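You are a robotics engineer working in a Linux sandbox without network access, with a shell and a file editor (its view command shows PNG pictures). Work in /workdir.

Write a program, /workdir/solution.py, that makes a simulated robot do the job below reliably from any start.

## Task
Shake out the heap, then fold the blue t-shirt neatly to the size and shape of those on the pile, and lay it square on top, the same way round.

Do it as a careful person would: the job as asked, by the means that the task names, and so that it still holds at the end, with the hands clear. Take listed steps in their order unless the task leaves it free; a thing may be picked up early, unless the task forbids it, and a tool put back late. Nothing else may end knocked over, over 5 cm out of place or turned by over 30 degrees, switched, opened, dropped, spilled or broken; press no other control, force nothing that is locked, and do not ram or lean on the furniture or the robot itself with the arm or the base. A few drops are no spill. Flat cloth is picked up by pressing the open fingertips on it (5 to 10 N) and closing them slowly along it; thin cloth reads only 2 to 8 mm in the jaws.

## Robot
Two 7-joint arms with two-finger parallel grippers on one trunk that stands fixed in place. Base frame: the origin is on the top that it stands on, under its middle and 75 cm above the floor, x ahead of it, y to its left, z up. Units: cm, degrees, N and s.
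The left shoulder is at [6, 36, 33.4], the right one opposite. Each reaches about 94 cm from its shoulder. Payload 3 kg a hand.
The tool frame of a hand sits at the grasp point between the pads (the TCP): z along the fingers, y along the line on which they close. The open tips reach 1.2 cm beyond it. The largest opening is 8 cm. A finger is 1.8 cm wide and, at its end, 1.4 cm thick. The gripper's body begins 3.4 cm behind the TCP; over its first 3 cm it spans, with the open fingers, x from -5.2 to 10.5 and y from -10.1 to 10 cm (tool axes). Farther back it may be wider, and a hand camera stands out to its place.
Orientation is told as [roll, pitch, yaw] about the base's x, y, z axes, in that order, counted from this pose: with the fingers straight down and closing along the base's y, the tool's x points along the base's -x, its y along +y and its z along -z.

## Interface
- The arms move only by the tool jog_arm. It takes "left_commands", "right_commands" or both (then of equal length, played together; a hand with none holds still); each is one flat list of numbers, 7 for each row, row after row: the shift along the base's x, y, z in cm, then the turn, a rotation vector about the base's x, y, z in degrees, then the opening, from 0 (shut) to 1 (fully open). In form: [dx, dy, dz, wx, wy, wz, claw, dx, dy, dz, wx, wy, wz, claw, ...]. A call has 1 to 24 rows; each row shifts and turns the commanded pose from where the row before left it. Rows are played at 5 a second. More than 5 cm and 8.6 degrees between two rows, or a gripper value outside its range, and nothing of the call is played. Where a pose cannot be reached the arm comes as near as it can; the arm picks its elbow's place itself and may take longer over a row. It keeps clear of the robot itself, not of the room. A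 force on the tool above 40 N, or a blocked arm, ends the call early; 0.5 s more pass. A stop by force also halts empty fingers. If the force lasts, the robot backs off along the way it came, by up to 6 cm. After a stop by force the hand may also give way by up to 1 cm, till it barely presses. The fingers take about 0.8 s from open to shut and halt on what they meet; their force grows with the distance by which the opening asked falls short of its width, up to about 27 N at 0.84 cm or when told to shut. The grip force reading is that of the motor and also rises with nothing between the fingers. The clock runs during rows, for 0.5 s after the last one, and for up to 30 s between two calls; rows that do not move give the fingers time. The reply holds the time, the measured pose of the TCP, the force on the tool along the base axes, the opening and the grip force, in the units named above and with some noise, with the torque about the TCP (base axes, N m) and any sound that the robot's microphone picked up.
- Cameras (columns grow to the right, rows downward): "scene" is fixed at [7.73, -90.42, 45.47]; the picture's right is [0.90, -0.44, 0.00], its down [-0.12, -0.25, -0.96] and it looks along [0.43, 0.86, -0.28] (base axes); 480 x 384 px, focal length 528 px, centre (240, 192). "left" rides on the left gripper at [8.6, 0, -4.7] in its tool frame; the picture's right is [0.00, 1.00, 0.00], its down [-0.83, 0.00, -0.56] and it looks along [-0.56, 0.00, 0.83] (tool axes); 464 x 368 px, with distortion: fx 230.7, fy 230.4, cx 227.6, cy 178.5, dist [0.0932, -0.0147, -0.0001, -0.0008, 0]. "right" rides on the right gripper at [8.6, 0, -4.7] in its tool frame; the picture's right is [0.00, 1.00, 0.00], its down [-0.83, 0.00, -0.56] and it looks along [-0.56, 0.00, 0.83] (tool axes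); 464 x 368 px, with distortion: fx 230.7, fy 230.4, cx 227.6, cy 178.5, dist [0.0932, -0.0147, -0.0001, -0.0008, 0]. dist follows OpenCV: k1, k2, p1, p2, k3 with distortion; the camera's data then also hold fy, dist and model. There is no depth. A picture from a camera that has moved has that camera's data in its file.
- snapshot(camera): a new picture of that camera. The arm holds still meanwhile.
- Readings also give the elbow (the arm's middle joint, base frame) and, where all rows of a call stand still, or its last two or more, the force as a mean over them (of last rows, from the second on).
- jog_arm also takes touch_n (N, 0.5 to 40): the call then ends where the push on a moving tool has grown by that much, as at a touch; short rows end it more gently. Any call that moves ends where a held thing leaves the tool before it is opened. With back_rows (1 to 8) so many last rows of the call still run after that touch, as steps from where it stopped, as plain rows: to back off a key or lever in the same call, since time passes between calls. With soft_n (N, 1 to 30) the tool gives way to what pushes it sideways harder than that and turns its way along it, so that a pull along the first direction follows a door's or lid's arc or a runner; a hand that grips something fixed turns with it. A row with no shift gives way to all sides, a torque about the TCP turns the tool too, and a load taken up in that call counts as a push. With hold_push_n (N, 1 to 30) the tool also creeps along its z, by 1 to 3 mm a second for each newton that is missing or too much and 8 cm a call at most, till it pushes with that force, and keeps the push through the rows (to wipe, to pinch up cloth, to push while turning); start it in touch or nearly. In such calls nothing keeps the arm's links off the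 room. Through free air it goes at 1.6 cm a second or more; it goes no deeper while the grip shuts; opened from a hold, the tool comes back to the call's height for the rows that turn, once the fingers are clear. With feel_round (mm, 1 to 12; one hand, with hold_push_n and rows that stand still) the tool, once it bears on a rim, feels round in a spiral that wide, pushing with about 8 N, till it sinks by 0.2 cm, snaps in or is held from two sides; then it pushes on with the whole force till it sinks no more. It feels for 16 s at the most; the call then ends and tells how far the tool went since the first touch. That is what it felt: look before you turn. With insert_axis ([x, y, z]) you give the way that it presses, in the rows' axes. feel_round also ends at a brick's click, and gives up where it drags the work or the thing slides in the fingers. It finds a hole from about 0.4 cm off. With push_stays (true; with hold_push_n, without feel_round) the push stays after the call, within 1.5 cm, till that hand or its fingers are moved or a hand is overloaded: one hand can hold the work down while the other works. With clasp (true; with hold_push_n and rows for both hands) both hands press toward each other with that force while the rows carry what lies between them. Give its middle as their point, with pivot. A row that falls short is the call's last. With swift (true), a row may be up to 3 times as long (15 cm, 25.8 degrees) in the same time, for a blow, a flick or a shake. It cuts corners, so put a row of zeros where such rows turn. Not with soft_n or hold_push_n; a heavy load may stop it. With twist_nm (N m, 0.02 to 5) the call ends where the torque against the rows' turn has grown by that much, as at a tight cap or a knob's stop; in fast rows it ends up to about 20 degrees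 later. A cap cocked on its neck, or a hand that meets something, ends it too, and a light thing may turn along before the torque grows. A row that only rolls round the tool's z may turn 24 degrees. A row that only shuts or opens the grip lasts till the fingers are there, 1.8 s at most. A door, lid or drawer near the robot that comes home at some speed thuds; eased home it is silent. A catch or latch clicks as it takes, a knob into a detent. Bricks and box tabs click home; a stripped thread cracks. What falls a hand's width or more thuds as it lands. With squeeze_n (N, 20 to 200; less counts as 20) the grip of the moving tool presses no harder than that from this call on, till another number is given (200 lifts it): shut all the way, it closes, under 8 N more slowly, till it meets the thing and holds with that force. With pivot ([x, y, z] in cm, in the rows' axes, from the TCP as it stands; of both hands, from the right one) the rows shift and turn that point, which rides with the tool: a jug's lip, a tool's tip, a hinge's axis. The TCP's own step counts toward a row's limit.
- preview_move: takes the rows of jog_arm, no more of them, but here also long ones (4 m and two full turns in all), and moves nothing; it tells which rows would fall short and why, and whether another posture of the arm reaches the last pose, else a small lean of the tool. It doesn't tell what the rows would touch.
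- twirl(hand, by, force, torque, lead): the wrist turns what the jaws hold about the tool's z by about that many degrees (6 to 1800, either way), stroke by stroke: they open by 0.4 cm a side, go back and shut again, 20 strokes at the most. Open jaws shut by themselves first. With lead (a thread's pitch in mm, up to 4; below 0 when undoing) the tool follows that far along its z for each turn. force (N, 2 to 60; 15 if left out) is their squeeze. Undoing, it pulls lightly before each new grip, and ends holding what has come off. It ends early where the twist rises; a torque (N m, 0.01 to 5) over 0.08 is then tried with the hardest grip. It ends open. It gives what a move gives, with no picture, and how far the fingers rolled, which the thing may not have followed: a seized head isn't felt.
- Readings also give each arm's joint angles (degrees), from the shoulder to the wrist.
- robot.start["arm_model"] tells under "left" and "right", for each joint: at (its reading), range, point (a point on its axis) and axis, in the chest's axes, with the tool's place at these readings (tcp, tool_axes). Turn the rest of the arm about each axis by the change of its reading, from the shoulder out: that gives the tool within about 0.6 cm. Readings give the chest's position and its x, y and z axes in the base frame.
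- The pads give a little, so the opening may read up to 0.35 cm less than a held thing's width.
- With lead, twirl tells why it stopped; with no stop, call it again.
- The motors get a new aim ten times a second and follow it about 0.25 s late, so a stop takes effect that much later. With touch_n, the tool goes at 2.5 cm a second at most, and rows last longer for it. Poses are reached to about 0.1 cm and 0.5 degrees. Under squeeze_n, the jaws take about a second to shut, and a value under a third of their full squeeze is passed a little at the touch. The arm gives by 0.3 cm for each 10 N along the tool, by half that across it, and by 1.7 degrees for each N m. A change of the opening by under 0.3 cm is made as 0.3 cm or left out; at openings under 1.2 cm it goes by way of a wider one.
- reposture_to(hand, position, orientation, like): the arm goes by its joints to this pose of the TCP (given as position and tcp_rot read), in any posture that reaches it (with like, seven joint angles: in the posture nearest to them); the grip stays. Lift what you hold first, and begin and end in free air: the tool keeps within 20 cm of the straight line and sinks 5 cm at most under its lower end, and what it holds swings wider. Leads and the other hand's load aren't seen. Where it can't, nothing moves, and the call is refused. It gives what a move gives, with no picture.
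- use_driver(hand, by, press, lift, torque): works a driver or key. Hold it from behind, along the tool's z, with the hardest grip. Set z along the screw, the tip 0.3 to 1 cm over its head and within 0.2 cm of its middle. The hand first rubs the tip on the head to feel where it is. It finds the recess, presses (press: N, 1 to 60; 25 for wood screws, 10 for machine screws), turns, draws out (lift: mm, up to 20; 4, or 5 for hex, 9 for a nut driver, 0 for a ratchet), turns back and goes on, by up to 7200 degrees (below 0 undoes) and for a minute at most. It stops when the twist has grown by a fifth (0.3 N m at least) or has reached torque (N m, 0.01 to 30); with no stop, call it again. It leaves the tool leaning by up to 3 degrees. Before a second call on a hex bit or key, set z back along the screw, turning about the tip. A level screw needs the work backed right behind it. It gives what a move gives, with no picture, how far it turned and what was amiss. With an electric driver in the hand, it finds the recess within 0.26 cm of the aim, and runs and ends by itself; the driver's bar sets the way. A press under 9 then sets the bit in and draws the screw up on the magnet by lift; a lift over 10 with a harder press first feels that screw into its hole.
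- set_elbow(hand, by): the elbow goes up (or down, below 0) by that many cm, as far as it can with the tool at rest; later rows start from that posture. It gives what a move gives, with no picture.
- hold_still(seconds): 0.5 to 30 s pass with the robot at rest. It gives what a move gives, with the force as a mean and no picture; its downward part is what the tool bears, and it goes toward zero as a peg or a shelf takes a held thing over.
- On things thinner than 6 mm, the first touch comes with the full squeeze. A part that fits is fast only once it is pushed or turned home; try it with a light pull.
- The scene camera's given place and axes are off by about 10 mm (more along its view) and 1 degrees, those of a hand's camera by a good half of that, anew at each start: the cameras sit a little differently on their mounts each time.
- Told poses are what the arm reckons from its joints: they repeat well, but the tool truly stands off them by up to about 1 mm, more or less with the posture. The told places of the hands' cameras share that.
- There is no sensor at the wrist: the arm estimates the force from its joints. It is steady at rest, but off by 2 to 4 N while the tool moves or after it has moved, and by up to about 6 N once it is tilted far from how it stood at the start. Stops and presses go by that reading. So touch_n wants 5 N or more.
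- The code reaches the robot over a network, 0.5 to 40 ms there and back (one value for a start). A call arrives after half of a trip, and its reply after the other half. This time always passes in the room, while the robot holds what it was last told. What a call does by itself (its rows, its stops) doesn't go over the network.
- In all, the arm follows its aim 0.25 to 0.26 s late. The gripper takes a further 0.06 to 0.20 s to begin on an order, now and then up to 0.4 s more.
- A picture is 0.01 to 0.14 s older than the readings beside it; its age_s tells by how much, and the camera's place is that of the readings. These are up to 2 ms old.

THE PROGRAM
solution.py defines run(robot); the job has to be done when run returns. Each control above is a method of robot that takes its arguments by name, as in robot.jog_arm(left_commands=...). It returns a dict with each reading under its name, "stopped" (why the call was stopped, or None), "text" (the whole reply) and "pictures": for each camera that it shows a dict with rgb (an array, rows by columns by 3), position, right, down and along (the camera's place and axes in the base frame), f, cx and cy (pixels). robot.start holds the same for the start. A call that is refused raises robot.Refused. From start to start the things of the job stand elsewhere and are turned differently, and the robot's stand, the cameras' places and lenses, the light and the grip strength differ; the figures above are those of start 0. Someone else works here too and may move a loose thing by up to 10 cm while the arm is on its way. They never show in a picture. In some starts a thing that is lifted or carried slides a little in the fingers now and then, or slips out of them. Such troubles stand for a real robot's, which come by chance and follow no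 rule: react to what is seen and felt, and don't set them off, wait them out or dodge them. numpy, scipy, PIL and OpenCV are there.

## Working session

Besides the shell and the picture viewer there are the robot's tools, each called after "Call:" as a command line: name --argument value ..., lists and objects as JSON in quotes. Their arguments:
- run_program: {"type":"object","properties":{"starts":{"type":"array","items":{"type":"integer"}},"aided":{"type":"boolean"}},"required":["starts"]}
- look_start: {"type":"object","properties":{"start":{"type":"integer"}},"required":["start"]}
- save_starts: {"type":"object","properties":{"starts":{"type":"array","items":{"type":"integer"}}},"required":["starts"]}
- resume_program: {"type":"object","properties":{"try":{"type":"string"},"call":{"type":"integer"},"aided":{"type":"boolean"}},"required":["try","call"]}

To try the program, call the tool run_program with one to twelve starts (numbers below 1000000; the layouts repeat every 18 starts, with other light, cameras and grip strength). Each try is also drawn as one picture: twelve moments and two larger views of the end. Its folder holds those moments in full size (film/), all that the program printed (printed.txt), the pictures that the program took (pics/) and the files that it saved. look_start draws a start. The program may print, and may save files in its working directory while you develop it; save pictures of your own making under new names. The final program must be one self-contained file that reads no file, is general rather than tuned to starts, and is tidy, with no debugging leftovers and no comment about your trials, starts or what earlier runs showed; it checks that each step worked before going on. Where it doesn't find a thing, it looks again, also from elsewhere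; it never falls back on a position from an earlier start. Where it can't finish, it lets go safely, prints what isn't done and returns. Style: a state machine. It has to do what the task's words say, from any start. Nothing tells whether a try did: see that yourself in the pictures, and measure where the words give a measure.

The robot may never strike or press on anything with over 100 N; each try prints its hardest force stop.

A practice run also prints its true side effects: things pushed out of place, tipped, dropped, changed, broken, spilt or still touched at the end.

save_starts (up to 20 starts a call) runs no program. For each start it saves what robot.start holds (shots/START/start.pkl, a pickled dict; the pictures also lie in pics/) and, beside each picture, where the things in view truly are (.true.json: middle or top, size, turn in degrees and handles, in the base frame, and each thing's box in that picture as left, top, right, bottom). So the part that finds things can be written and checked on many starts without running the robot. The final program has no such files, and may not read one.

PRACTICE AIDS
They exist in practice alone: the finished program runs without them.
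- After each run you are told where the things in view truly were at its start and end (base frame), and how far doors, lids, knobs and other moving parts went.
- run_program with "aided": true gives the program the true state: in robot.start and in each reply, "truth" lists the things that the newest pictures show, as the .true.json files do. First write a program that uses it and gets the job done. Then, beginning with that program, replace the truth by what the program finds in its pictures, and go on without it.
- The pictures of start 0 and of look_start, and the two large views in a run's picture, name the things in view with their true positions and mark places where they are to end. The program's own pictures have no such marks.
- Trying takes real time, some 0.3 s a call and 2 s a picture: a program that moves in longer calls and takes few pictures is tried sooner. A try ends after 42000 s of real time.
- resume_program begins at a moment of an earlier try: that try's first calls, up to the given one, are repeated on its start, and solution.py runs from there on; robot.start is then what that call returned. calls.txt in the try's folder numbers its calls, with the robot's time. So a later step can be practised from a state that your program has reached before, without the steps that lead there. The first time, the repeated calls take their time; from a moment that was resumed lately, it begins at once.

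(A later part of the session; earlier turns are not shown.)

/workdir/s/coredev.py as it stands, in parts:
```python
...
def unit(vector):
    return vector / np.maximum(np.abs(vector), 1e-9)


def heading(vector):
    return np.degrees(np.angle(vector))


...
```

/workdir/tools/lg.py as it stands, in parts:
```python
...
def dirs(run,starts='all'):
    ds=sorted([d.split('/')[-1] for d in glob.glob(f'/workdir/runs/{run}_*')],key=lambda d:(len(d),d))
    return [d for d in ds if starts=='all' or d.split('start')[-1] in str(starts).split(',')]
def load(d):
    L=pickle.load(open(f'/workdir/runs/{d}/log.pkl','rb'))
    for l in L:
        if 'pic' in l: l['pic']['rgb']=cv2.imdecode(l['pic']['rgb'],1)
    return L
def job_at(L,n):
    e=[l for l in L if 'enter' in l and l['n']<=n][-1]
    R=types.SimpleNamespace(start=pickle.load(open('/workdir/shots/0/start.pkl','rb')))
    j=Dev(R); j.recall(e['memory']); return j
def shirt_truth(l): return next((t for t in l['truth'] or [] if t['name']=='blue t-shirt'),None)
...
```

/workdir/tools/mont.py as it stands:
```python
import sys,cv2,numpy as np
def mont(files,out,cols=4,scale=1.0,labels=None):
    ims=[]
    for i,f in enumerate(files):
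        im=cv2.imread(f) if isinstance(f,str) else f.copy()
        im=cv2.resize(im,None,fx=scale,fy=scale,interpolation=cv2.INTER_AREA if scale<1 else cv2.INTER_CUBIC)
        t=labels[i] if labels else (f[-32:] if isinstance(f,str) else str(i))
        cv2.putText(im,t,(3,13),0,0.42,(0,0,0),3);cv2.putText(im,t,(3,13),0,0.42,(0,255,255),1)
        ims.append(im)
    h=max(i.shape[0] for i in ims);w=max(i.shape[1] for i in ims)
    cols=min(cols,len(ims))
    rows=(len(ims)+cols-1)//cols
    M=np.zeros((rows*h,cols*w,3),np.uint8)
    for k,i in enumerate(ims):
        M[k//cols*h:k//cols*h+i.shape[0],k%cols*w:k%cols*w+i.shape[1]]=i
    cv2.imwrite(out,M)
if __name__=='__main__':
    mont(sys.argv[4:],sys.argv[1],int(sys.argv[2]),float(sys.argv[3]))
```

```bash
cd /workdir && cat s/dev.py s/t2.py tools/mk.py tools/ed.py tools/folds.py tools/ends.py tools/smoke.py tools/n.sh; ls runs | tail -20
```

```text
# ======== development wrapper
import pickle, time, traceback, base64, zlib
def _note(*s):
    with open("notes.txt", "a") as f: print(*s, file=f)
def _r(v, n=1):
    if isinstance(v, dict): return {k: _r(x, n) for k, x in v.items()}
    if isinstance(v, (tuple, list, np.ndarray)) and np.ndim(v) != 0 if not isinstance(v, (tuple, list)) else True: return [_r(x, n) for x in v]
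    if isinstance(v, (complex, np.complexfloating)): return (round(float(v.real), n), round(float(v.imag), n))
    if isinstance(v, (float, np.floating, np.ndarray)): return round(float(v), n) if n else int(round(float(v)))
    return v
class Spy:
    def __init__(s, robot, n0=0):
        s.r = robot; s.start = robot.start; s.Refused = robot.Refused; s.n = n0; s.log = []; s.t = robot.start["time_s"]; s.state = ""; s.truth = None
    def __getattr__(s, name):
        def call(**kw):
            t1 = time.time()
            try: rep = getattr(s.r, name)(**kw)
            except s.Refused as e:
                s.n += 1; _note("  #%d %s REFUSED %s" % (s.n, name, str(e)[:200])); raise
            s.n += 1
            if name == "snapshot":
                pic = dict(rep["pictures"][kw["camera"]]); pic["rgb"] = cv2.imencode(".png", pic["rgb"])[1]
                s.log.append(dict(n=s.n, state=s.state, cam=kw["camera"], pic=pic, truth=rep.get("truth")))
                s.truth = rep.get("truth"); o = ""
                for t in s.truth or []:
                    if t["name"] == "blue t-shirt": o += " shirt %s" % [t.get(k) for k in ("own_corners", "neck", "lies_open", "top_z")]
                    elif t["name"].startswith("folded"): o += " slab %s %s" % (t["centre"], t["yaw"])
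                _note("  #%d snap%s" % (s.n, o.replace(", ", ",")))
            elif "time_s" in rep and name != "hold_still":
                hs = [h for h in HANDS if h + "_commands" in kw or kw.get("hand") == h]
                rows = max([len(kw.get(h + "_commands", [])) // 7 for h in HANDS])
                txt = rep.get("text", ""); i = txt.find("short")
                _note(("  #%d %s n=%d%s dt=%.1f t=%.0f re=%.0f " % (s.n, name[:3], rows, "".join(k[0].upper() for k in kw if k in ("swift", "hold_push_n", "touch_n")), rep["time_s"] - s.t, rep["time_s"], time.time() - t1) + " ".join(
                    "%s%s%s F=%s o=%.2f q=%s" % (h[0], _r(rep[h + "_position"]), _r(rep[h + "_tcp_rot"], 0), _r(rep[h + "_force"], 0), rep[h + "_opening"], _r(rep[h + "_joint angles"], 0)) for h in hs)).replace(", ", ",") + (" STOP " + rep["stopped"][:110] if rep["stopped"] else "") + (" SHORT " + txt[max(0, i - 80):i + 160].replace("\n", " ") if i >= 0 else ""))
                s.t = rep["time_s"]
            return rep
        return call
class Halt(Exception): pass
class Dev(Job):
    stop = staticmethod(lambda job, name: False)
    def memory(s):
        m = {k: v for k, v in s.__dict__.items() if k not in ("robot", "arms", "shirt", "front", "resume", "stop", "home", "pile", "pile_print", "camera")}
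        m.update(camera=s.camera and tuple(s.camera), table_z=s.arms.table_z, places={k: getattr(s, k) and tuple(getattr(s, k)) for k in ("home", "pile", "pile_print")}, same=s.home is s.pile)
        return zlib.compress(pickle.dumps(m))
    def recall(s, blob):
        m = pickle.loads(zlib.decompress(blob)); s.arms.table_z = m.pop("table_z")
        for k, v in m.pop("places").items(): setattr(s, k, v and Place(*v))
        m["camera"] = m.get("camera") and Camera(*m["camera"])
        if m.pop("same"): s.home = s.pile
        s.__dict__.update(m)
    def step(s, state):
        name = s.robot.state = state.__name__
        _note("STATE %s after #%d t=%.0f grips=%s pile=%s" % (name, s.robot.n, s.robot.t, _r(s.grips) if name not in ("assess", "recover") else "", _r(s.pile)))
        s.robot.log.append(dict(n=s.robot.n, enter=name, memory=s.memory()))
        if s.stop(s, name): raise Halt()
        def spied():
            try: return state()
            except Trouble as e:
                _note("TROUBLE", name, str(e)[:150]); raise
        spied.__name__ = name
        return Job.step(s, spied)
    def push_pile(s, p):
        _note("PUSH", _r(s.pile), "->", _r(p.place(1)), "off %.1f" % p.offset); Job.push_pile(s, p)
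    def drag_pile(s, p):
        _note("DRAG", _r(s.pile), "->", _r(p)); Job.drag_pile(s, p)
    def go(s, state):
        while state: state = s.step(state)
MEMORY = None; CALL0 = 0
def main(job): job.work()
def run(robot):
    spy = Spy(robot, CALL0); job = Dev(spy)
    if MEMORY: job.recall(base64.b64decode(MEMORY))
    try: main(job)
    except Halt: pass
    except Exception:
        _note(traceback.format_exc()); print("EXCEPTION", traceback.format_exc()[-200:])
    finally:
        _note("END t=%.0f home=%s pile=%s size=%s zt=%.2f mount=%s" % (spy.t, _r(job.home), _r(job.pile), _r(job.size), job.arms.table_z, _r(job.camera, 2)))
        print("t=%.0f" % spy.t, " ".join(job.done)); pickle.dump(spy.log, open("log.pkl", "wb"))
def main(job):
    fl=Front.flaw
    def flaw(s,w):
        v=fl(s,w); _note("FLAW",_r(v,2),_r(s.packet())); return v/1.7
    Front.flaw=flaw
    vt=Job.view_top
    def view_top(job):
        job.picture(job.pile.spot-toward(job.pile.angle)*(20-14j),22,job.pile.angle-35)
        return vt(job)
    Job.view_top=view_top
    job.stop=lambda j,n:j.robot.t>300 and n in("shake","spread","turn_over") or j.robot.t>640 or j.visits["recover"]>=6
    job.work()
#!/usr/bin/env python3
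"""mk.py [test.py] [run_dir:call]  -> solution.py ; 'final' builds without wrapper"""
import sys,pickle,base64,glob
src=''.join(open(f).read() for f in sorted(glob.glob('/workdir/s/[1-9]_*.py')))
open('/workdir/s/core.py','w').write(src)
a=sys.argv[1:]
if a!=['final']:
    src+=open('/workdir/s/dev.py').read()
    open('/workdir/s/coredev.py','w').write(src)
    for x in a:
        if ':' in x:
            d,n=x.split(':'); L=pickle.load(open(f'/workdir/runs/{d}/log.pkl','rb'))
            e=[l for l in L if 'enter' in l and l['n']<=int(n)][-1]; print('memory of',e['enter'],e['n'])
            src+=f"MEMORY={base64.b64encode(e['memory'])!r}; CALL0={n}\n"
        else: src+=open('/workdir/s/'+x).read()
open('/workdir/solution.py','w').write(src)
def sub(f,a,b):
    f='/workdir/s/'+{1:'1_arms',2:'2_vision',3:'3_pile',4:'4_job','d':'dev'}[f]+'.py'
    s=open(f).read(); assert s.count(a)>=1,(f,a); open(f,'w').write(s.replace(a,b))
def between(f,a,b,new):
    f='/workdir/s/'+{1:'1_arms',2:'2_vision',3:'3_pile',4:'4_job','d':'dev'}[f]+'.py'
    s=open(f).read(); i=s.index(a); j=s.index(b,i+1); open(f,'w').write(s[:i]+new+s[j:])
"""folds.py run [starts]: strip, packet and the shirt on the pile, from above"""
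import sys; sys.path.insert(0,'/workdir/tools')
from lg import *
rows=[[],[],[]];labs=[[],[],[]]; res=float(sys.argv[3]) if len(sys.argv)>3 else .15
def draw(L,P,box,h,k,s):
    j=job_at(L,P[-1]['n']); im,px=ortho([p['pic'] for p in P],j.camera.mount,j.arms.table_z+h,box,res)
    f=im.astype(np.float32); g=cv2.GaussianBlur(f,(0,0),3/res); im=np.clip(f+1.5*(cv2.GaussianBlur(f,(0,0),.2/res)-g).mean(2,keepdims=True).clip(-15,15),0,255).astype(np.uint8)
    t=shirt_truth(P[0])
    if t:
        for c,col in zip(t['own_corners']+[t['neck']]+t['corners'],[(0,255,255)]*2+[(255,0,255)]*2+[(255,255,255)]+[(0,255,0)]*4): cv2.circle(im,px(complex(*c[:2])),2,col,-1)
    if k==2: cv2.polylines(im,[np.array([px(c) for c in rectangle(j.pile,37.2+28.6j)])],True,(0,0,255),1)
    rows[k].append(im); labs[k].append(f"{s}#{P[-1]['n']}"+(' top %.1f'%(t['top_z']-j.arms.table_z-3.9*(k==2)) if t else ''))
for d in dirs(sys.argv[1],sys.argv[2] if len(sys.argv)>2 else 'all'):
    L=load(d); s=d.split('start')[1]; pics=[l for l in L if 'pic' in l]
    for e in L:
        if e.get('enter')=='fold_bottom':
            draw(L,[p for p in pics if p['n']<=e['n']][-2:],(10,88,-21,21),.6,0,s)
            P=[p for p in pics if p['n']>e['n']][:2]
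            if P: draw(L,P,(10,58,-21,21),1.5,1,s)
        if e.get('enter')=='inspect':
            P=[p for p in pics if p['n']>e['n'] and p['pic']['position'][2]>40][:1]
            if P: draw(L,P,(50,98,-21,21),5.2,2,s)
out=[]
for r,l in zip(rows,labs):
    if r: mont(r,'/tmp/r.png',int(1700/(42/res)),1,l); out.append(cv2.imread('/tmp/r.png'))
w=max(o.shape[1] for o in out); cv2.imwrite('/workdir/view/a.png',np.vstack([np.pad(o,((0,0),(0,w-o.shape[1]),(0,0))) for o in out]))
"""ends.py run [starts]: close pictures after the draw and at the end, with true measures"""
import sys; sys.path.insert(0,'/workdir/tools')
from lg import *
ims=[];labs=[]
for d in dirs(sys.argv[1],sys.argv[2] if len(sys.argv)>2 else 'all'):
    L=load(d); s=d.split('start')[1]
    A=[l for l in L if 'pic' in l and l['state']=='inspect'][-3:]; B=[l for l in L if 'pic' in l and l['state'] in('return_pile','confirm')][-3:]
    if not A: continue
    row=(A+B[:2]+A*3)[:5]
    ims+=[l['pic']['rgb'][:270,60:400,::-1] for l in row]; labs+=[f"{s}#{l['n']}" for l in row]
    print(d,[l.strip() for l in open(f'/workdir/runs/{d}/notes.txt') if l.startswith('FLAW')])
    for l in (A[0],B[0] if B else A[0]):
        t=shirt_truth(l); sl=[x for x in l['truth'] or [] if x['name'].startswith('folded')]; j=job_at(L,l['n'])
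        if not t: continue
        F=Place(complex(*sl[0]['centre'][:2]),j.pile.angle+wrap(sl[0]['yaw']-90-j.pile.angle,180)) if sl else j.pile
        if not sl and l is not A[0]: continue
        loc=lambda p:rr(relative(Place(complex(*p[:2]),0),F).spot)
        print('  ',l['n'],'pile',rr(j.pile) if l is A[0] else rr(j.home),'slabs',[(x['centre'],x['yaw']) for x in sl],'corners',sorted(map(loc,t['corners'])),'neck',loc(t['neck']),'top %.1f'%(t['top_z']-j.arms.table_z))
mont(ims,'/workdir/view/a.png',5,1,labs)
"""runs solution.py whole on the stand-in with the pictures of an earlier try"""
import sys; sys.path.insert(0,'/workdir/tools')
from lg import load,pickle
import mock
class M(mock.Mock):
    def __init__(s): s.start=pickle.load(open('/workdir/shots/0/start.pkl','rb')); s.st={k:v for k,v in s.start.items() if k not in('pictures','arm_model')}; s.P=[]
    def snapshot(s,camera):
        p=s.P.pop(0) if len(s.P)>1 else s.P[0]; return dict(s.rep(),pictures={camera:p})
m=M(); m.P=[l['pic'] for l in load(sys.argv[1]) if 'pic' in l]
sys.path.insert(0,'/workdir'); import solution; solution.run(m)
#!/bin/bash
# n.sh dir from to [width]
python3 - "$@" <<'P'
import sys,re
d,a,b=sys.argv[1],int(sys.argv[2]),int(sys.argv[3]); w=int(sys.argv[4]) if len(sys.argv)>4 else 220; n=0
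for l in open(f'/workdir/runs/{d}/notes.txt'):
    m=re.search(r'#(\d+)',l)
    if m: n=int(m.group(1))
    if a<=n<=b and ' snap' not in l:
        if len(sys.argv)<6: l=re.sub(r' q=\[[^]]*\]','',l)
        print(re.sub(r'; the commanded.*','',l.strip())[:w])
P
028_start82
028_start86
029_start100
029_start101
029_start90
029_start92
029_start96
029_start97
030_start109
030_start111
030_start112
030_start120
030_start123
030_start125
031_start109
031_start111
031_start112
031_start120
031_start123
031_start125
```

```bash
cd /workdir && python3 tools/ends.py 031 && ls runs/031_start109 && tail -30 runs/031_start109/printed.txt
```

```text
031_start109 ['FLAW 0.78 [[(34.6, -1.0), 0.9], (35.8, 28.2), 0.9]', 'FLAW 0.89 [[(74.3, -0.6), -0.1], (36.7, 28.6), 1.1]', 'FLAW 0.95 [[(56.2, 66.8), 6.2], (36.4, 28.8), 1.1]']
   208 pile [(73.2, -1.1), 1.3] slabs [([73.9, -1.1, 2.1], 91.0), ([73.6, -0.8, 0.1], 88.0)] corners [(-15.4, 14.1), (-14.6, -14.0), (16.6, -12.9), (17.3, 13.7)] neck (-16.2, 0.8) top 7.6
   258 pile [(53.5, 65.9), 5.1] slabs [([56.0, 66.2, 2.1], 98.0), ([55.3, 67.2, 0.1], 96.0)] corners [(-15.3, 14.2), (-14.9, -13.9), (16.6, -12.9), (17.5, 13.7)] neck (-16.2, 1.0) top 7.6
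031_start111 ['FLAW 0.97 [[(33.4, -0.6), 3.8], (36.1, 28.0), 1.5]', 'FLAW 1.05 [[(73.1, 1.5), 1.0], (34.9, 28.7), 1.3]', 'FLAW 1.09 [[(54.6, 53.7), 7.4], (34.9, 28.6), 1.1]']
   179 pile [(71.8, 1.1), 3.1] slabs [([72.7, 1.1, 2.4], 94.0), ([72.3, 1.5, 0.4], 91.0)] corners [(-14.3, 13.1), (-13.7, -14.6), (16.4, -14.3), (16.9, 12.7)] neck (-15.6, -0.5) top 7.7
   240 pile [(52.0, 53.0), 12.3] slabs [([54.1, 53.2, 2.4], 100.0), ([53.4, 53.9, 0.4], 99.0)] corners [(-14.5, 13.0), (-13.5, -14.6), (16.7, -14.0), (16.8, 13.0)] neck (-15.7, -0.7) top 7.5
031_start112 ['FLAW 0.81 [[(34.2, -0.5), 0.8], (36.4, 28.5), 1.0]', 'FLAW 0.86 [[(74.9, 0.2), -1.2], (36.4, 28.9), 0.8]', 'FLAW 0.82 [[(57.9, 54.4), 20.9], (36.4, 29.0), 0.8]']
   216 pile [(73.6, -0.2), 0.3] slabs [([74.9, -0.4, 2.5], 88.0), ([73.4, 0.3, 0.5], 88.0)] corners [(-16.0, 15.3), (-14.8, -13.9), (17.3, 14.3), (17.8, -12.9)] neck (-16.7, -0.7) top 8.1
   256 pile [(56.5, 53.7), 24.6] slabs [([58.0, 53.8, 2.5], 110.0), ([56.7, 53.5, 0.5], 109.0)] corners [(-16.0, 15.2), (-14.8, -14.0), (17.8, -13.0), (18.0, 13.7)] neck (-16.7, -0.7) top 8.1
031_start123 ['FLAW 1.06 [[(33.4, 1.6), -0.2], (37.0, 28.8), 1.4]', 'FLAW 0.89 [[(74.9, 1.6), -2.3], (37.6, 28.9), 1.3]', 'FLAW 0.82 [[(75.7, 41.2), -7.0], (37.6, 29.0), 1.2]']
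   214 pile [(73.6, 1.2), -0.6] slabs [([73.8, 1.0, 2.3], 89.0), ([73.4, 1.2, 0.2], 87.0)] corners [(-15.0, -13.4), (-14.0, 15.6), (17.7, -13.6), (18.8, 13.6)] neck (-16.6, 0.9) top 7.8
   253 pile [(73.4, 41.1), -5.6] slabs [([74.4, 40.7, 2.3], 84.0), ([73.9, 41.5, 0.2], 83.0)] corners [(-14.9, -13.5), (-14.1, 15.5), (17.8, -13.5), (18.8, 13.7)] neck (-16.6, 0.8) top 7.8
031_start125 ['FLAW 1.09 [[(34.5, 0.8), 1.2], (35.5, 28.9), 1.6]', 'FLAW 1.04 [[(74.8, 0.3), 2.9], (36.7, 29.3), 0.9]', 'FLAW 0.65 [[(81.1, 49.9), -11.9], (36.7, 28.3), 0.9]']
   234 pile [(74.1, 0.8), 1.5] slabs [([74.5, 0.9, 2.2], 91.0), ([74.0, 0.8, 0.1], 89.0)] corners [(-15.4, 12.5), (-13.9, -16.0), (16.7, 13.3), (17.7, -13.9)] neck (-16.4, -0.4) top 7.8
   266 pile [(79.4, 50.7), -13.7] slabs [([81.0, 50.0, 2.2], 77.0), ([80.6, 51.0, 0.1], 75.0)] corners [(-15.5, 12.9), (-14.3, -14.6), (16.8, 13.4), (17.8, -13.1)] neck (-16.5, 0.3) top 7.9
calls.txt
film
film.png
log.pkl
notes.txt
pics
printed.txt
solution.py
t=438 loosen shake spread spread lay_flat spread lay_flat fold_side fold_side fold_bottom draw
```

View /workdir/view/a.png

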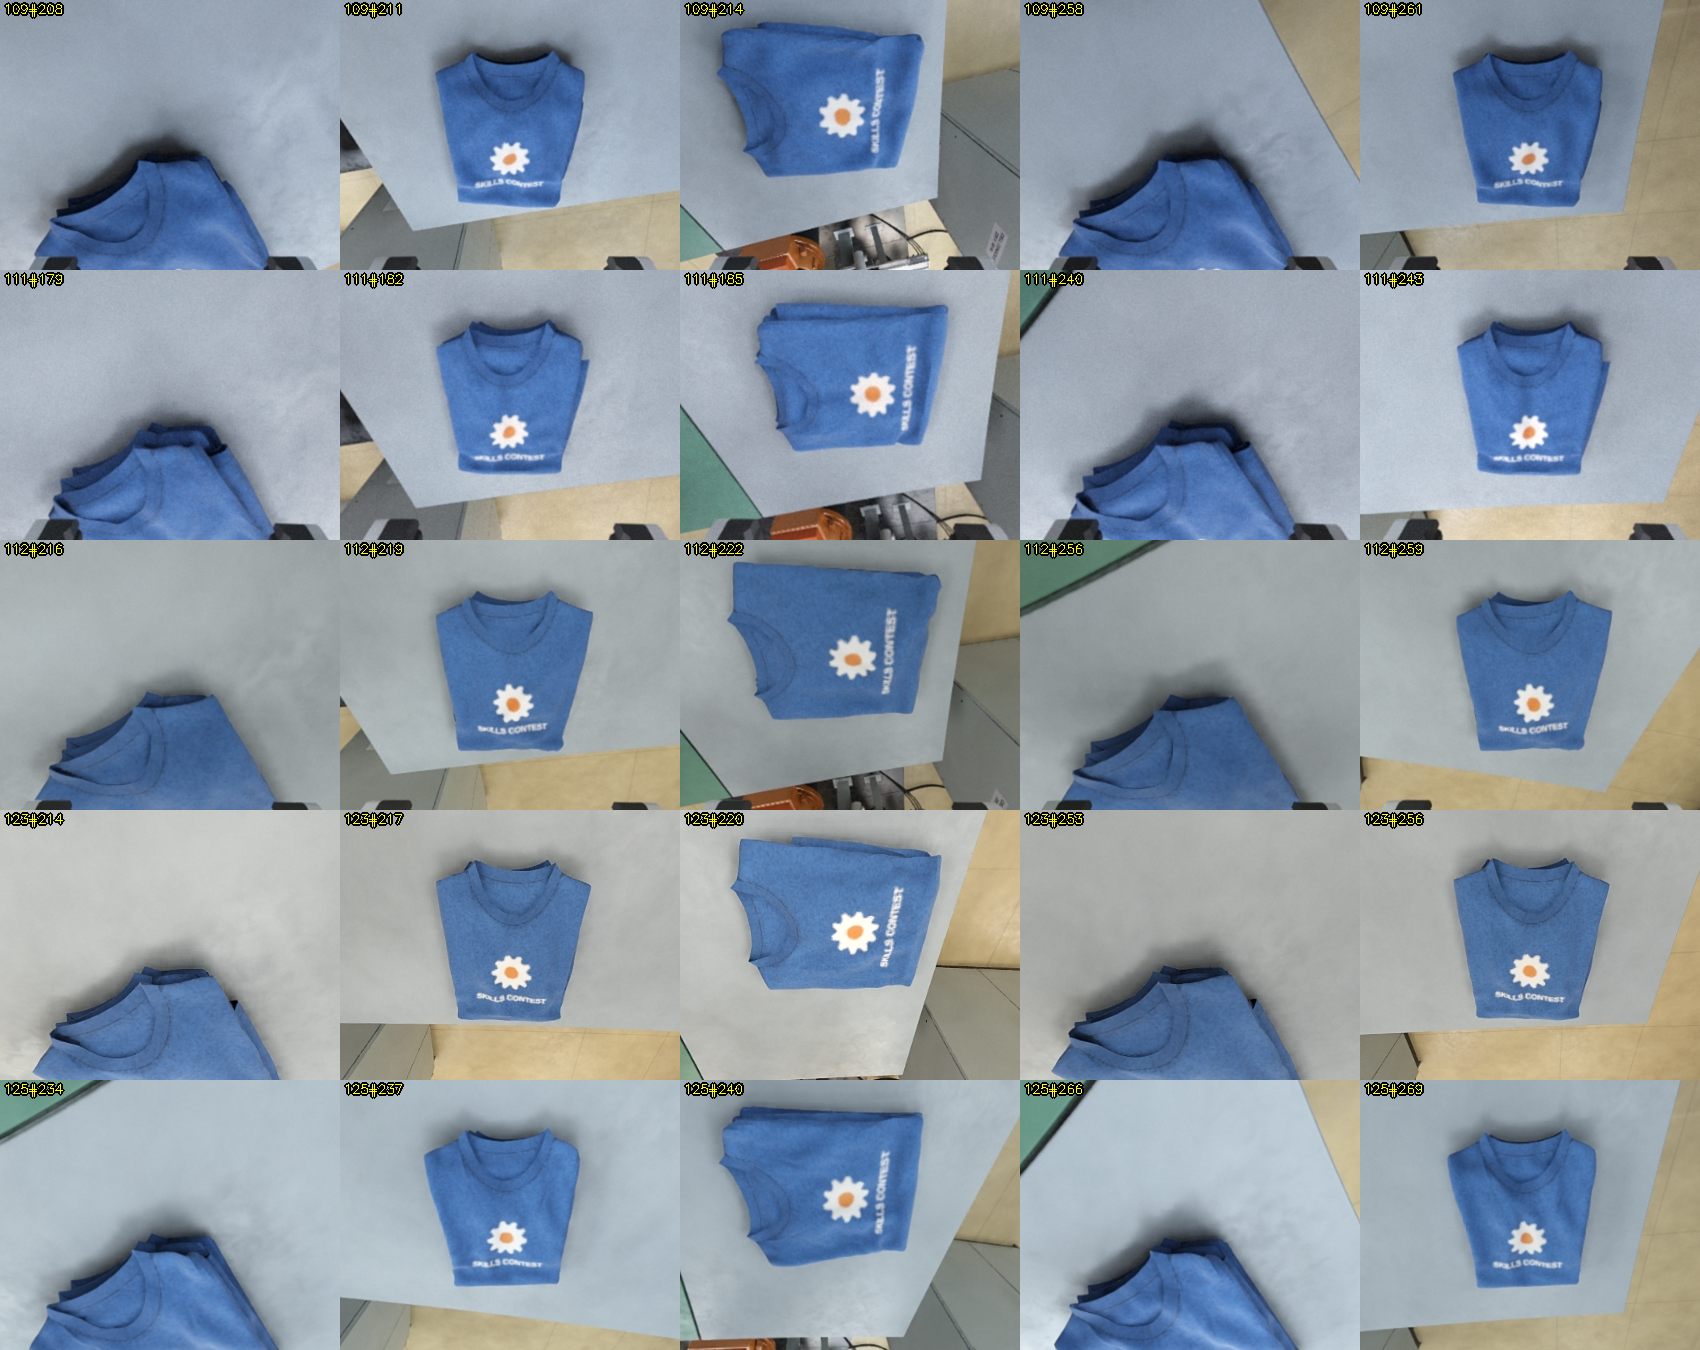

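View /workdir/runs/031_start109/film.png

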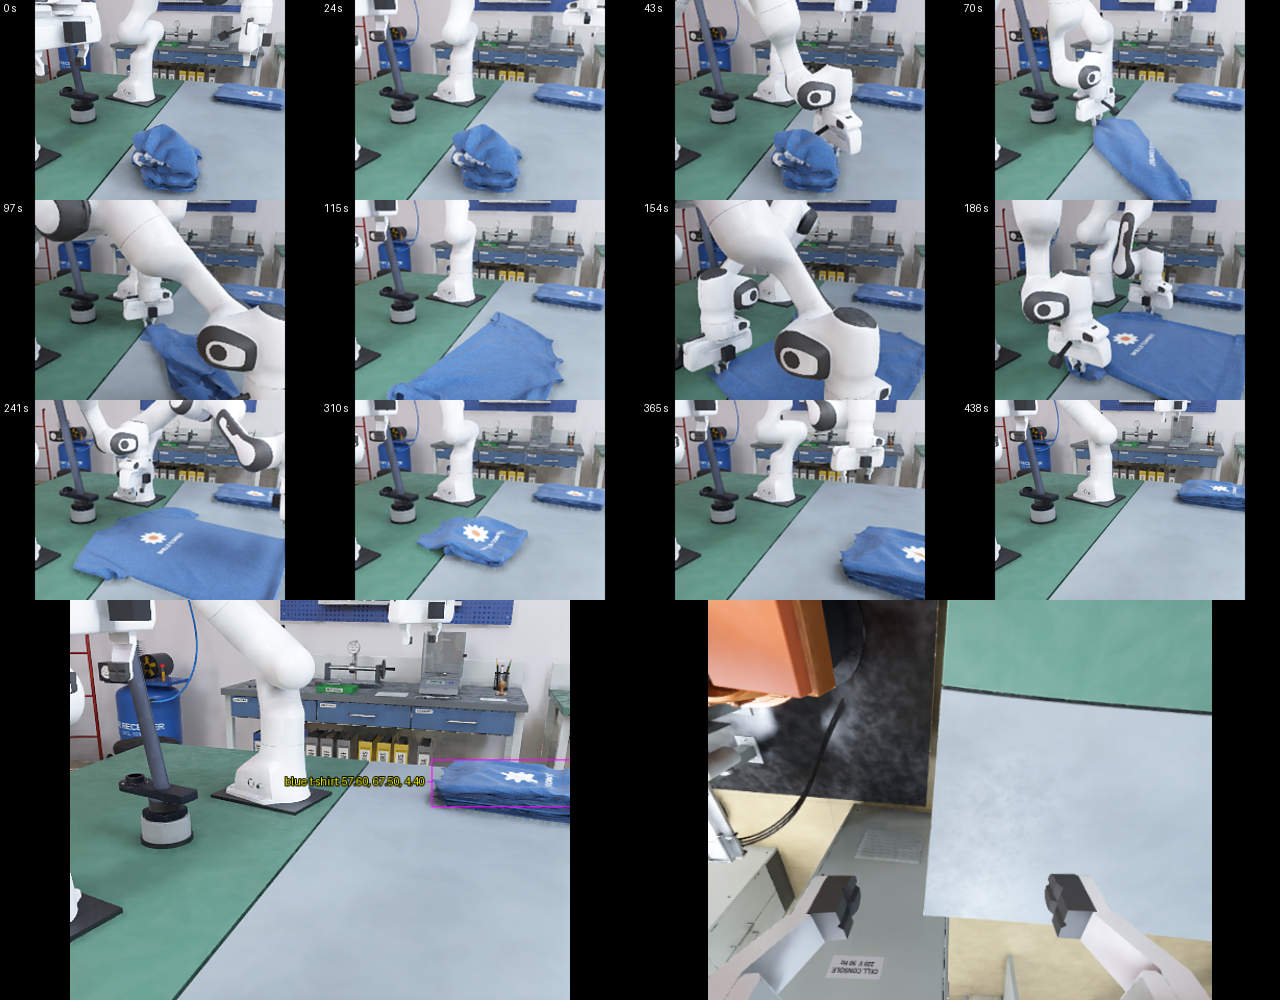

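```bash
cd /workdir && cat tools/lg.py && cat > /tmp/h.py <<'E'
import sys; sys.path.insert(0,'/workdir/tools')
from lg import *
for run in sys.argv[1:]:
  for d in dirs(run,'all'):
    L=load(d); pics=[l for l in L if 'pic' in l]
    for e in L:
        if e.get('enter')=='fold_bottom':
            a=[p for p in pics if p['n']<=e['n']][-1]; b=[p for p in pics if p['n']>e['n']][:1]; c=[p for p in pics if p['n']>e['n'] and p['state']=='inspect'][:1]
            j=job_at(L,e['n']); g=j.grips
            print(d,e['n'],rr(g['left']),rr(g['right']),'line %.1f'%(heading(g['left']-g['right'])-90))
            for p in [a]+b+c:
                t=shirt_truth(p)
                if not t: continue
                C=sorted([complex(*x[:2]) for x in t['corners']],key=np.real); neck=complex(*t['neck'][:2])
                ax=unit((C[2]+C[3])/2-(C[0]+C[1])/2); o=(C[0]+C[1])/2
                f=lambda z:rr((z-o)/ax)
                print('    ang %.1f'%heading(ax),'neck',f(neck),'own',[f(complex(*x[:2])) for x in t['own_corners']],'C',[f(x) for x in C])
E
python3 /tmp/h.py 029 031
```

```text
import sys,glob,pickle,zlib; sys.path[:0]=['/workdir/s','/workdir/tools']
import importlib.util,types
src=''.join(open(f).read() for f in sorted(glob.glob('/workdir/s/[1-9]_*.py')))+open('/workdir/s/dev.py').read()
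open('/workdir/s/coredev.py','w').write(src)
from coredev import *
from coredev import _r as rr
from mont import mont
def dirs(run,starts='all'):
    ds=sorted([d.split('/')[-1] for d in glob.glob(f'/workdir/runs/{run}_*')],key=lambda d:(len(d),d))
    return [d for d in ds if starts=='all' or d.split('start')[-1] in str(starts).split(',')]
def load(d):
    L=pickle.load(open(f'/workdir/runs/{d}/log.pkl','rb'))
    for l in L:
        if 'pic' in l: l['pic']['rgb']=cv2.imdecode(l['pic']['rgb'],1)
    return L
def job_at(L,n):
    e=[l for l in L if 'enter' in l and l['n']<=n][-1]
    R=types.SimpleNamespace(start=pickle.load(open('/workdir/shots/0/start.pkl','rb')))
    j=Dev(R); j.recall(e['memory']); return j
def shirt_truth(l): return next((t for t in l['truth'] or [] if t['name']=='blue t-shirt'),None)
def ortho(pics,mount,z,box=(5,100,-55,45),res=0.25,fr=True):
    G=np.arange(box[0],box[1],res)[:,None]+1j*np.arange(box[2],box[3],res)
    im=np.zeros(G.shape+(3,),np.uint8); seen=np.zeros(G.shape,bool)
    for p in pics:
        u,v=(a.astype(np.float32) for a in project(p,mount,G,z)); f=(u>0)&(u<p['rgb'].shape[1]-1)&(v>0)&(v<(FINGER_ROW if fr else 367))&~seen
        im[f]=cv2.remap(p['rgb'],u,v,cv2.INTER_CUBIC)[f][:,::-1]; seen|=f
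    px=lambda s:(int(round((s.imag-box[2])/res)),int(round((s.real-box[0])/res)))
    for x in range(0,120,10):
        for y in range(-80,100,10): cv2.drawMarker(im,px(x+1j*y),(0,0,255*(y==0 or x==50)),0,3)
    return im,px
def pairs(L):
    P=[l for l in L if 'pic' in l and l['cam']=='left']
    return [(a,b) for a,b in zip(P,P[1:]) if a['pic']['along'][0]<0.25 and a['pic']['position'][2]>45 and b['n']-a['n']<=3 and abs(a['pic']['position'][1]-b['pic']['position'][1])<1]
029_start90 227 (53.4, 10.4) (54.2, -12.8) line 2.1
    ang 2.0 neck (-1.2, -0.4) own [(59.7, -6.6), (56.6, 5.6), (9.2, 6.1), (11.0, 4.3)] C [(-0.1, 13.8), (0.1, -13.8), (62.2, 12.8), (62.6, -12.8)]
    ang 2.8 neck (-0.9, 0.1) own [(7.8, -17.7), (10.8, 13.1), (9.1, 4.1), (9.5, 3.2)] C [(0.1, 14.2), (-0.1, -14.2), (32.6, 13.5), (32.4, -13.5)]
029_start97 127 (51.4, 12.1) (51.4, -10.3) line 0.1
    ang 0.3 neck (-1.3, 0.3) own [(64.4, -1.6), (64.9, 3.5), (13.7, 7.5), (13.7, -4.1)] C [(-0.3, -13.2), (0.3, 13.2), (65.5, -12.1), (65.8, 12.1)]
    ang -0.1 neck (-1.3, 0.0) own [(12.9, -4.0), (16.5, 5.1), (8.0, 6.0), (11.7, -7.7)] C [(-0.2, -14.1), (0.2, 14.1), (32.8, 13.0), (33.7, -13.0)]
    ang 1.9 neck (-1.9, 0.4) own [(6.3, -5.4), (6.5, 5.9), (7.0, 5.9), (10.5, -8.0)] C [(0.0, 15.1), (-0.0, -15.1), (33.1, 13.3), (34.1, -13.3)]
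031_start109 157 (50.9, 10.3) (51.0, -10.8) line 0.1
    ang -0.1 neck (-1.2, 0.8) own [(65.3, -1.5), (65.1, 2.5), (13.5, 0.1), (13.0, -1.6)] C [(-0.1, 12.4), (0.1, -12.4), (64.5, 12.0), (65.0, -12.0)]
    ang 2.4 neck (-1.0, 0.1) own [(14.4, -3.2), (14.7, 1.9), (10.4, 2.6), (10.3, -3.4)] C [(-0.1, 13.4), (0.1, -13.4), (32.1, 12.6), (32.6, -12.6)]
    ang 1.7 neck (-1.2, 0.8) own [(4.7, -0.9), (5.1, 6.2), (9.5, 5.2), (8.7, -0.8)] C [(-0.2, 14.1), (0.2, -14.1), (31.4, -13.3), (32.5, 13.3)]
031_start111 128 (51.1, 10.5) (50.8, -10.9) line -0.6
    ang 0.3 neck (-1.0, 0.1) own [(65.3, -1.2), (64.1, 1.2), (14.8, 5.4), (12.1, -6.1)] C [(-0.2, 13.4), (0.2, -13.4), (65.7, 11.3), (66.1, -11.3)]
    ang 3.3 neck (-0.9, 0.2) own [(17.9, -0.9), (14.5, 3.4), (10.3, 10.5), (9.6, -8.0)] C [(-0.0, 13.3), (0.0, -13.3), (31.6, -13.2), (33.6, 13.2)]
    ang 3.8 neck (-1.6, 0.2) own [(0.4, 0.2), (2.4, 7.9), (6.9, 11.7), (7.2, -7.3)] C [(-0.4, 13.9), (0.4, -13.9), (30.9, 13.5), (30.5, -13.5)]
031_start112 165 (51.1, 10.5) (50.6, -11.7) line -1.2
    ang -1.2 neck (-2.0, -0.8) own [(64.9, -3.5), (61.5, 0.9), (14.3, 1.9), (12.5, -4.3)] C [(0.2, -13.4), (-0.2, 13.4), (64.5, 12.0), (65.1, -12.0)]
    ang 0.4 neck (-1.0, -0.8) own [(17.7, -4.9), (17.2, 1.8), (11.4, 5.2), (11.5, -4.1)] C [(-0.8, 13.6), (0.8, -13.6), (32.5, 13.7), (32.9, -13.7)]
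    ang -2.0 neck (-1.3, -1.4) own [(3.9, -6.1), (5.6, 3.5), (9.3, 6.1), (8.6, -3.9)] C [(-0.6, 14.6), (0.6, -14.6), (33.2, -13.6), (32.7, 13.6)]
031_start123 162 (51.1, 12.2) (49.8, -9.8) line -3.5
    ang -3.0 neck (-1.3, -1.0) own [(65.1, -3.1), (63.8, 0.6), (12.4, 0.4), (11.3, -7.0)] C [(0.1, -13.6), (-0.1, 13.6), (65.7, -12.0), (65.5, 12.0)]
    ang -1.5 neck (-1.4, -1.0) own [(20.5, -3.8), (19.9, 5.0), (10.7, 1.3), (12.8, -5.0)] C [(-0.1, -13.7), (0.1, 13.7), (32.4, -13.1), (34.0, 13.1)]
    ang -2.9 neck (-2.1, -0.3) own [(2.9, -5.8), (6.2, 7.3), (8.9, 1.9), (7.5, -6.1)] C [(-0.0, -14.5), (0.0, 14.5), (32.7, -13.6), (32.8, 13.6)]
031_start125 163 (50.7, 11.7) (50.6, -10.5) line -0.3
    ang 0.3 neck (-1.7, 0.9) own [(64.3, -2.1), (64.8, 2.1), (10.8, 5.2), (13.5, 2.4)] C [(-0.2, 13.6), (0.2, -13.6), (64.8, 12.2), (64.9, -12.2)]
    ang 0.6 neck (-1.3, 0.8) own [(13.7, -4.1), (14.8, 4.2), (9.2, 2.1), (11.5, -3.9)] C [(-0.4, -13.5), (0.4, 13.5), (30.9, 13.2), (31.6, -13.2)]
    ang 3.6 neck (-1.7, 1.4) own [(3.2, -3.8), (3.6, 6.3), (7.1, 3.1), (10.0, -3.1)] C [(-0.1, 14.2), (0.1, -14.2), (32.0, 13.6), (31.7, -13.6)]
```

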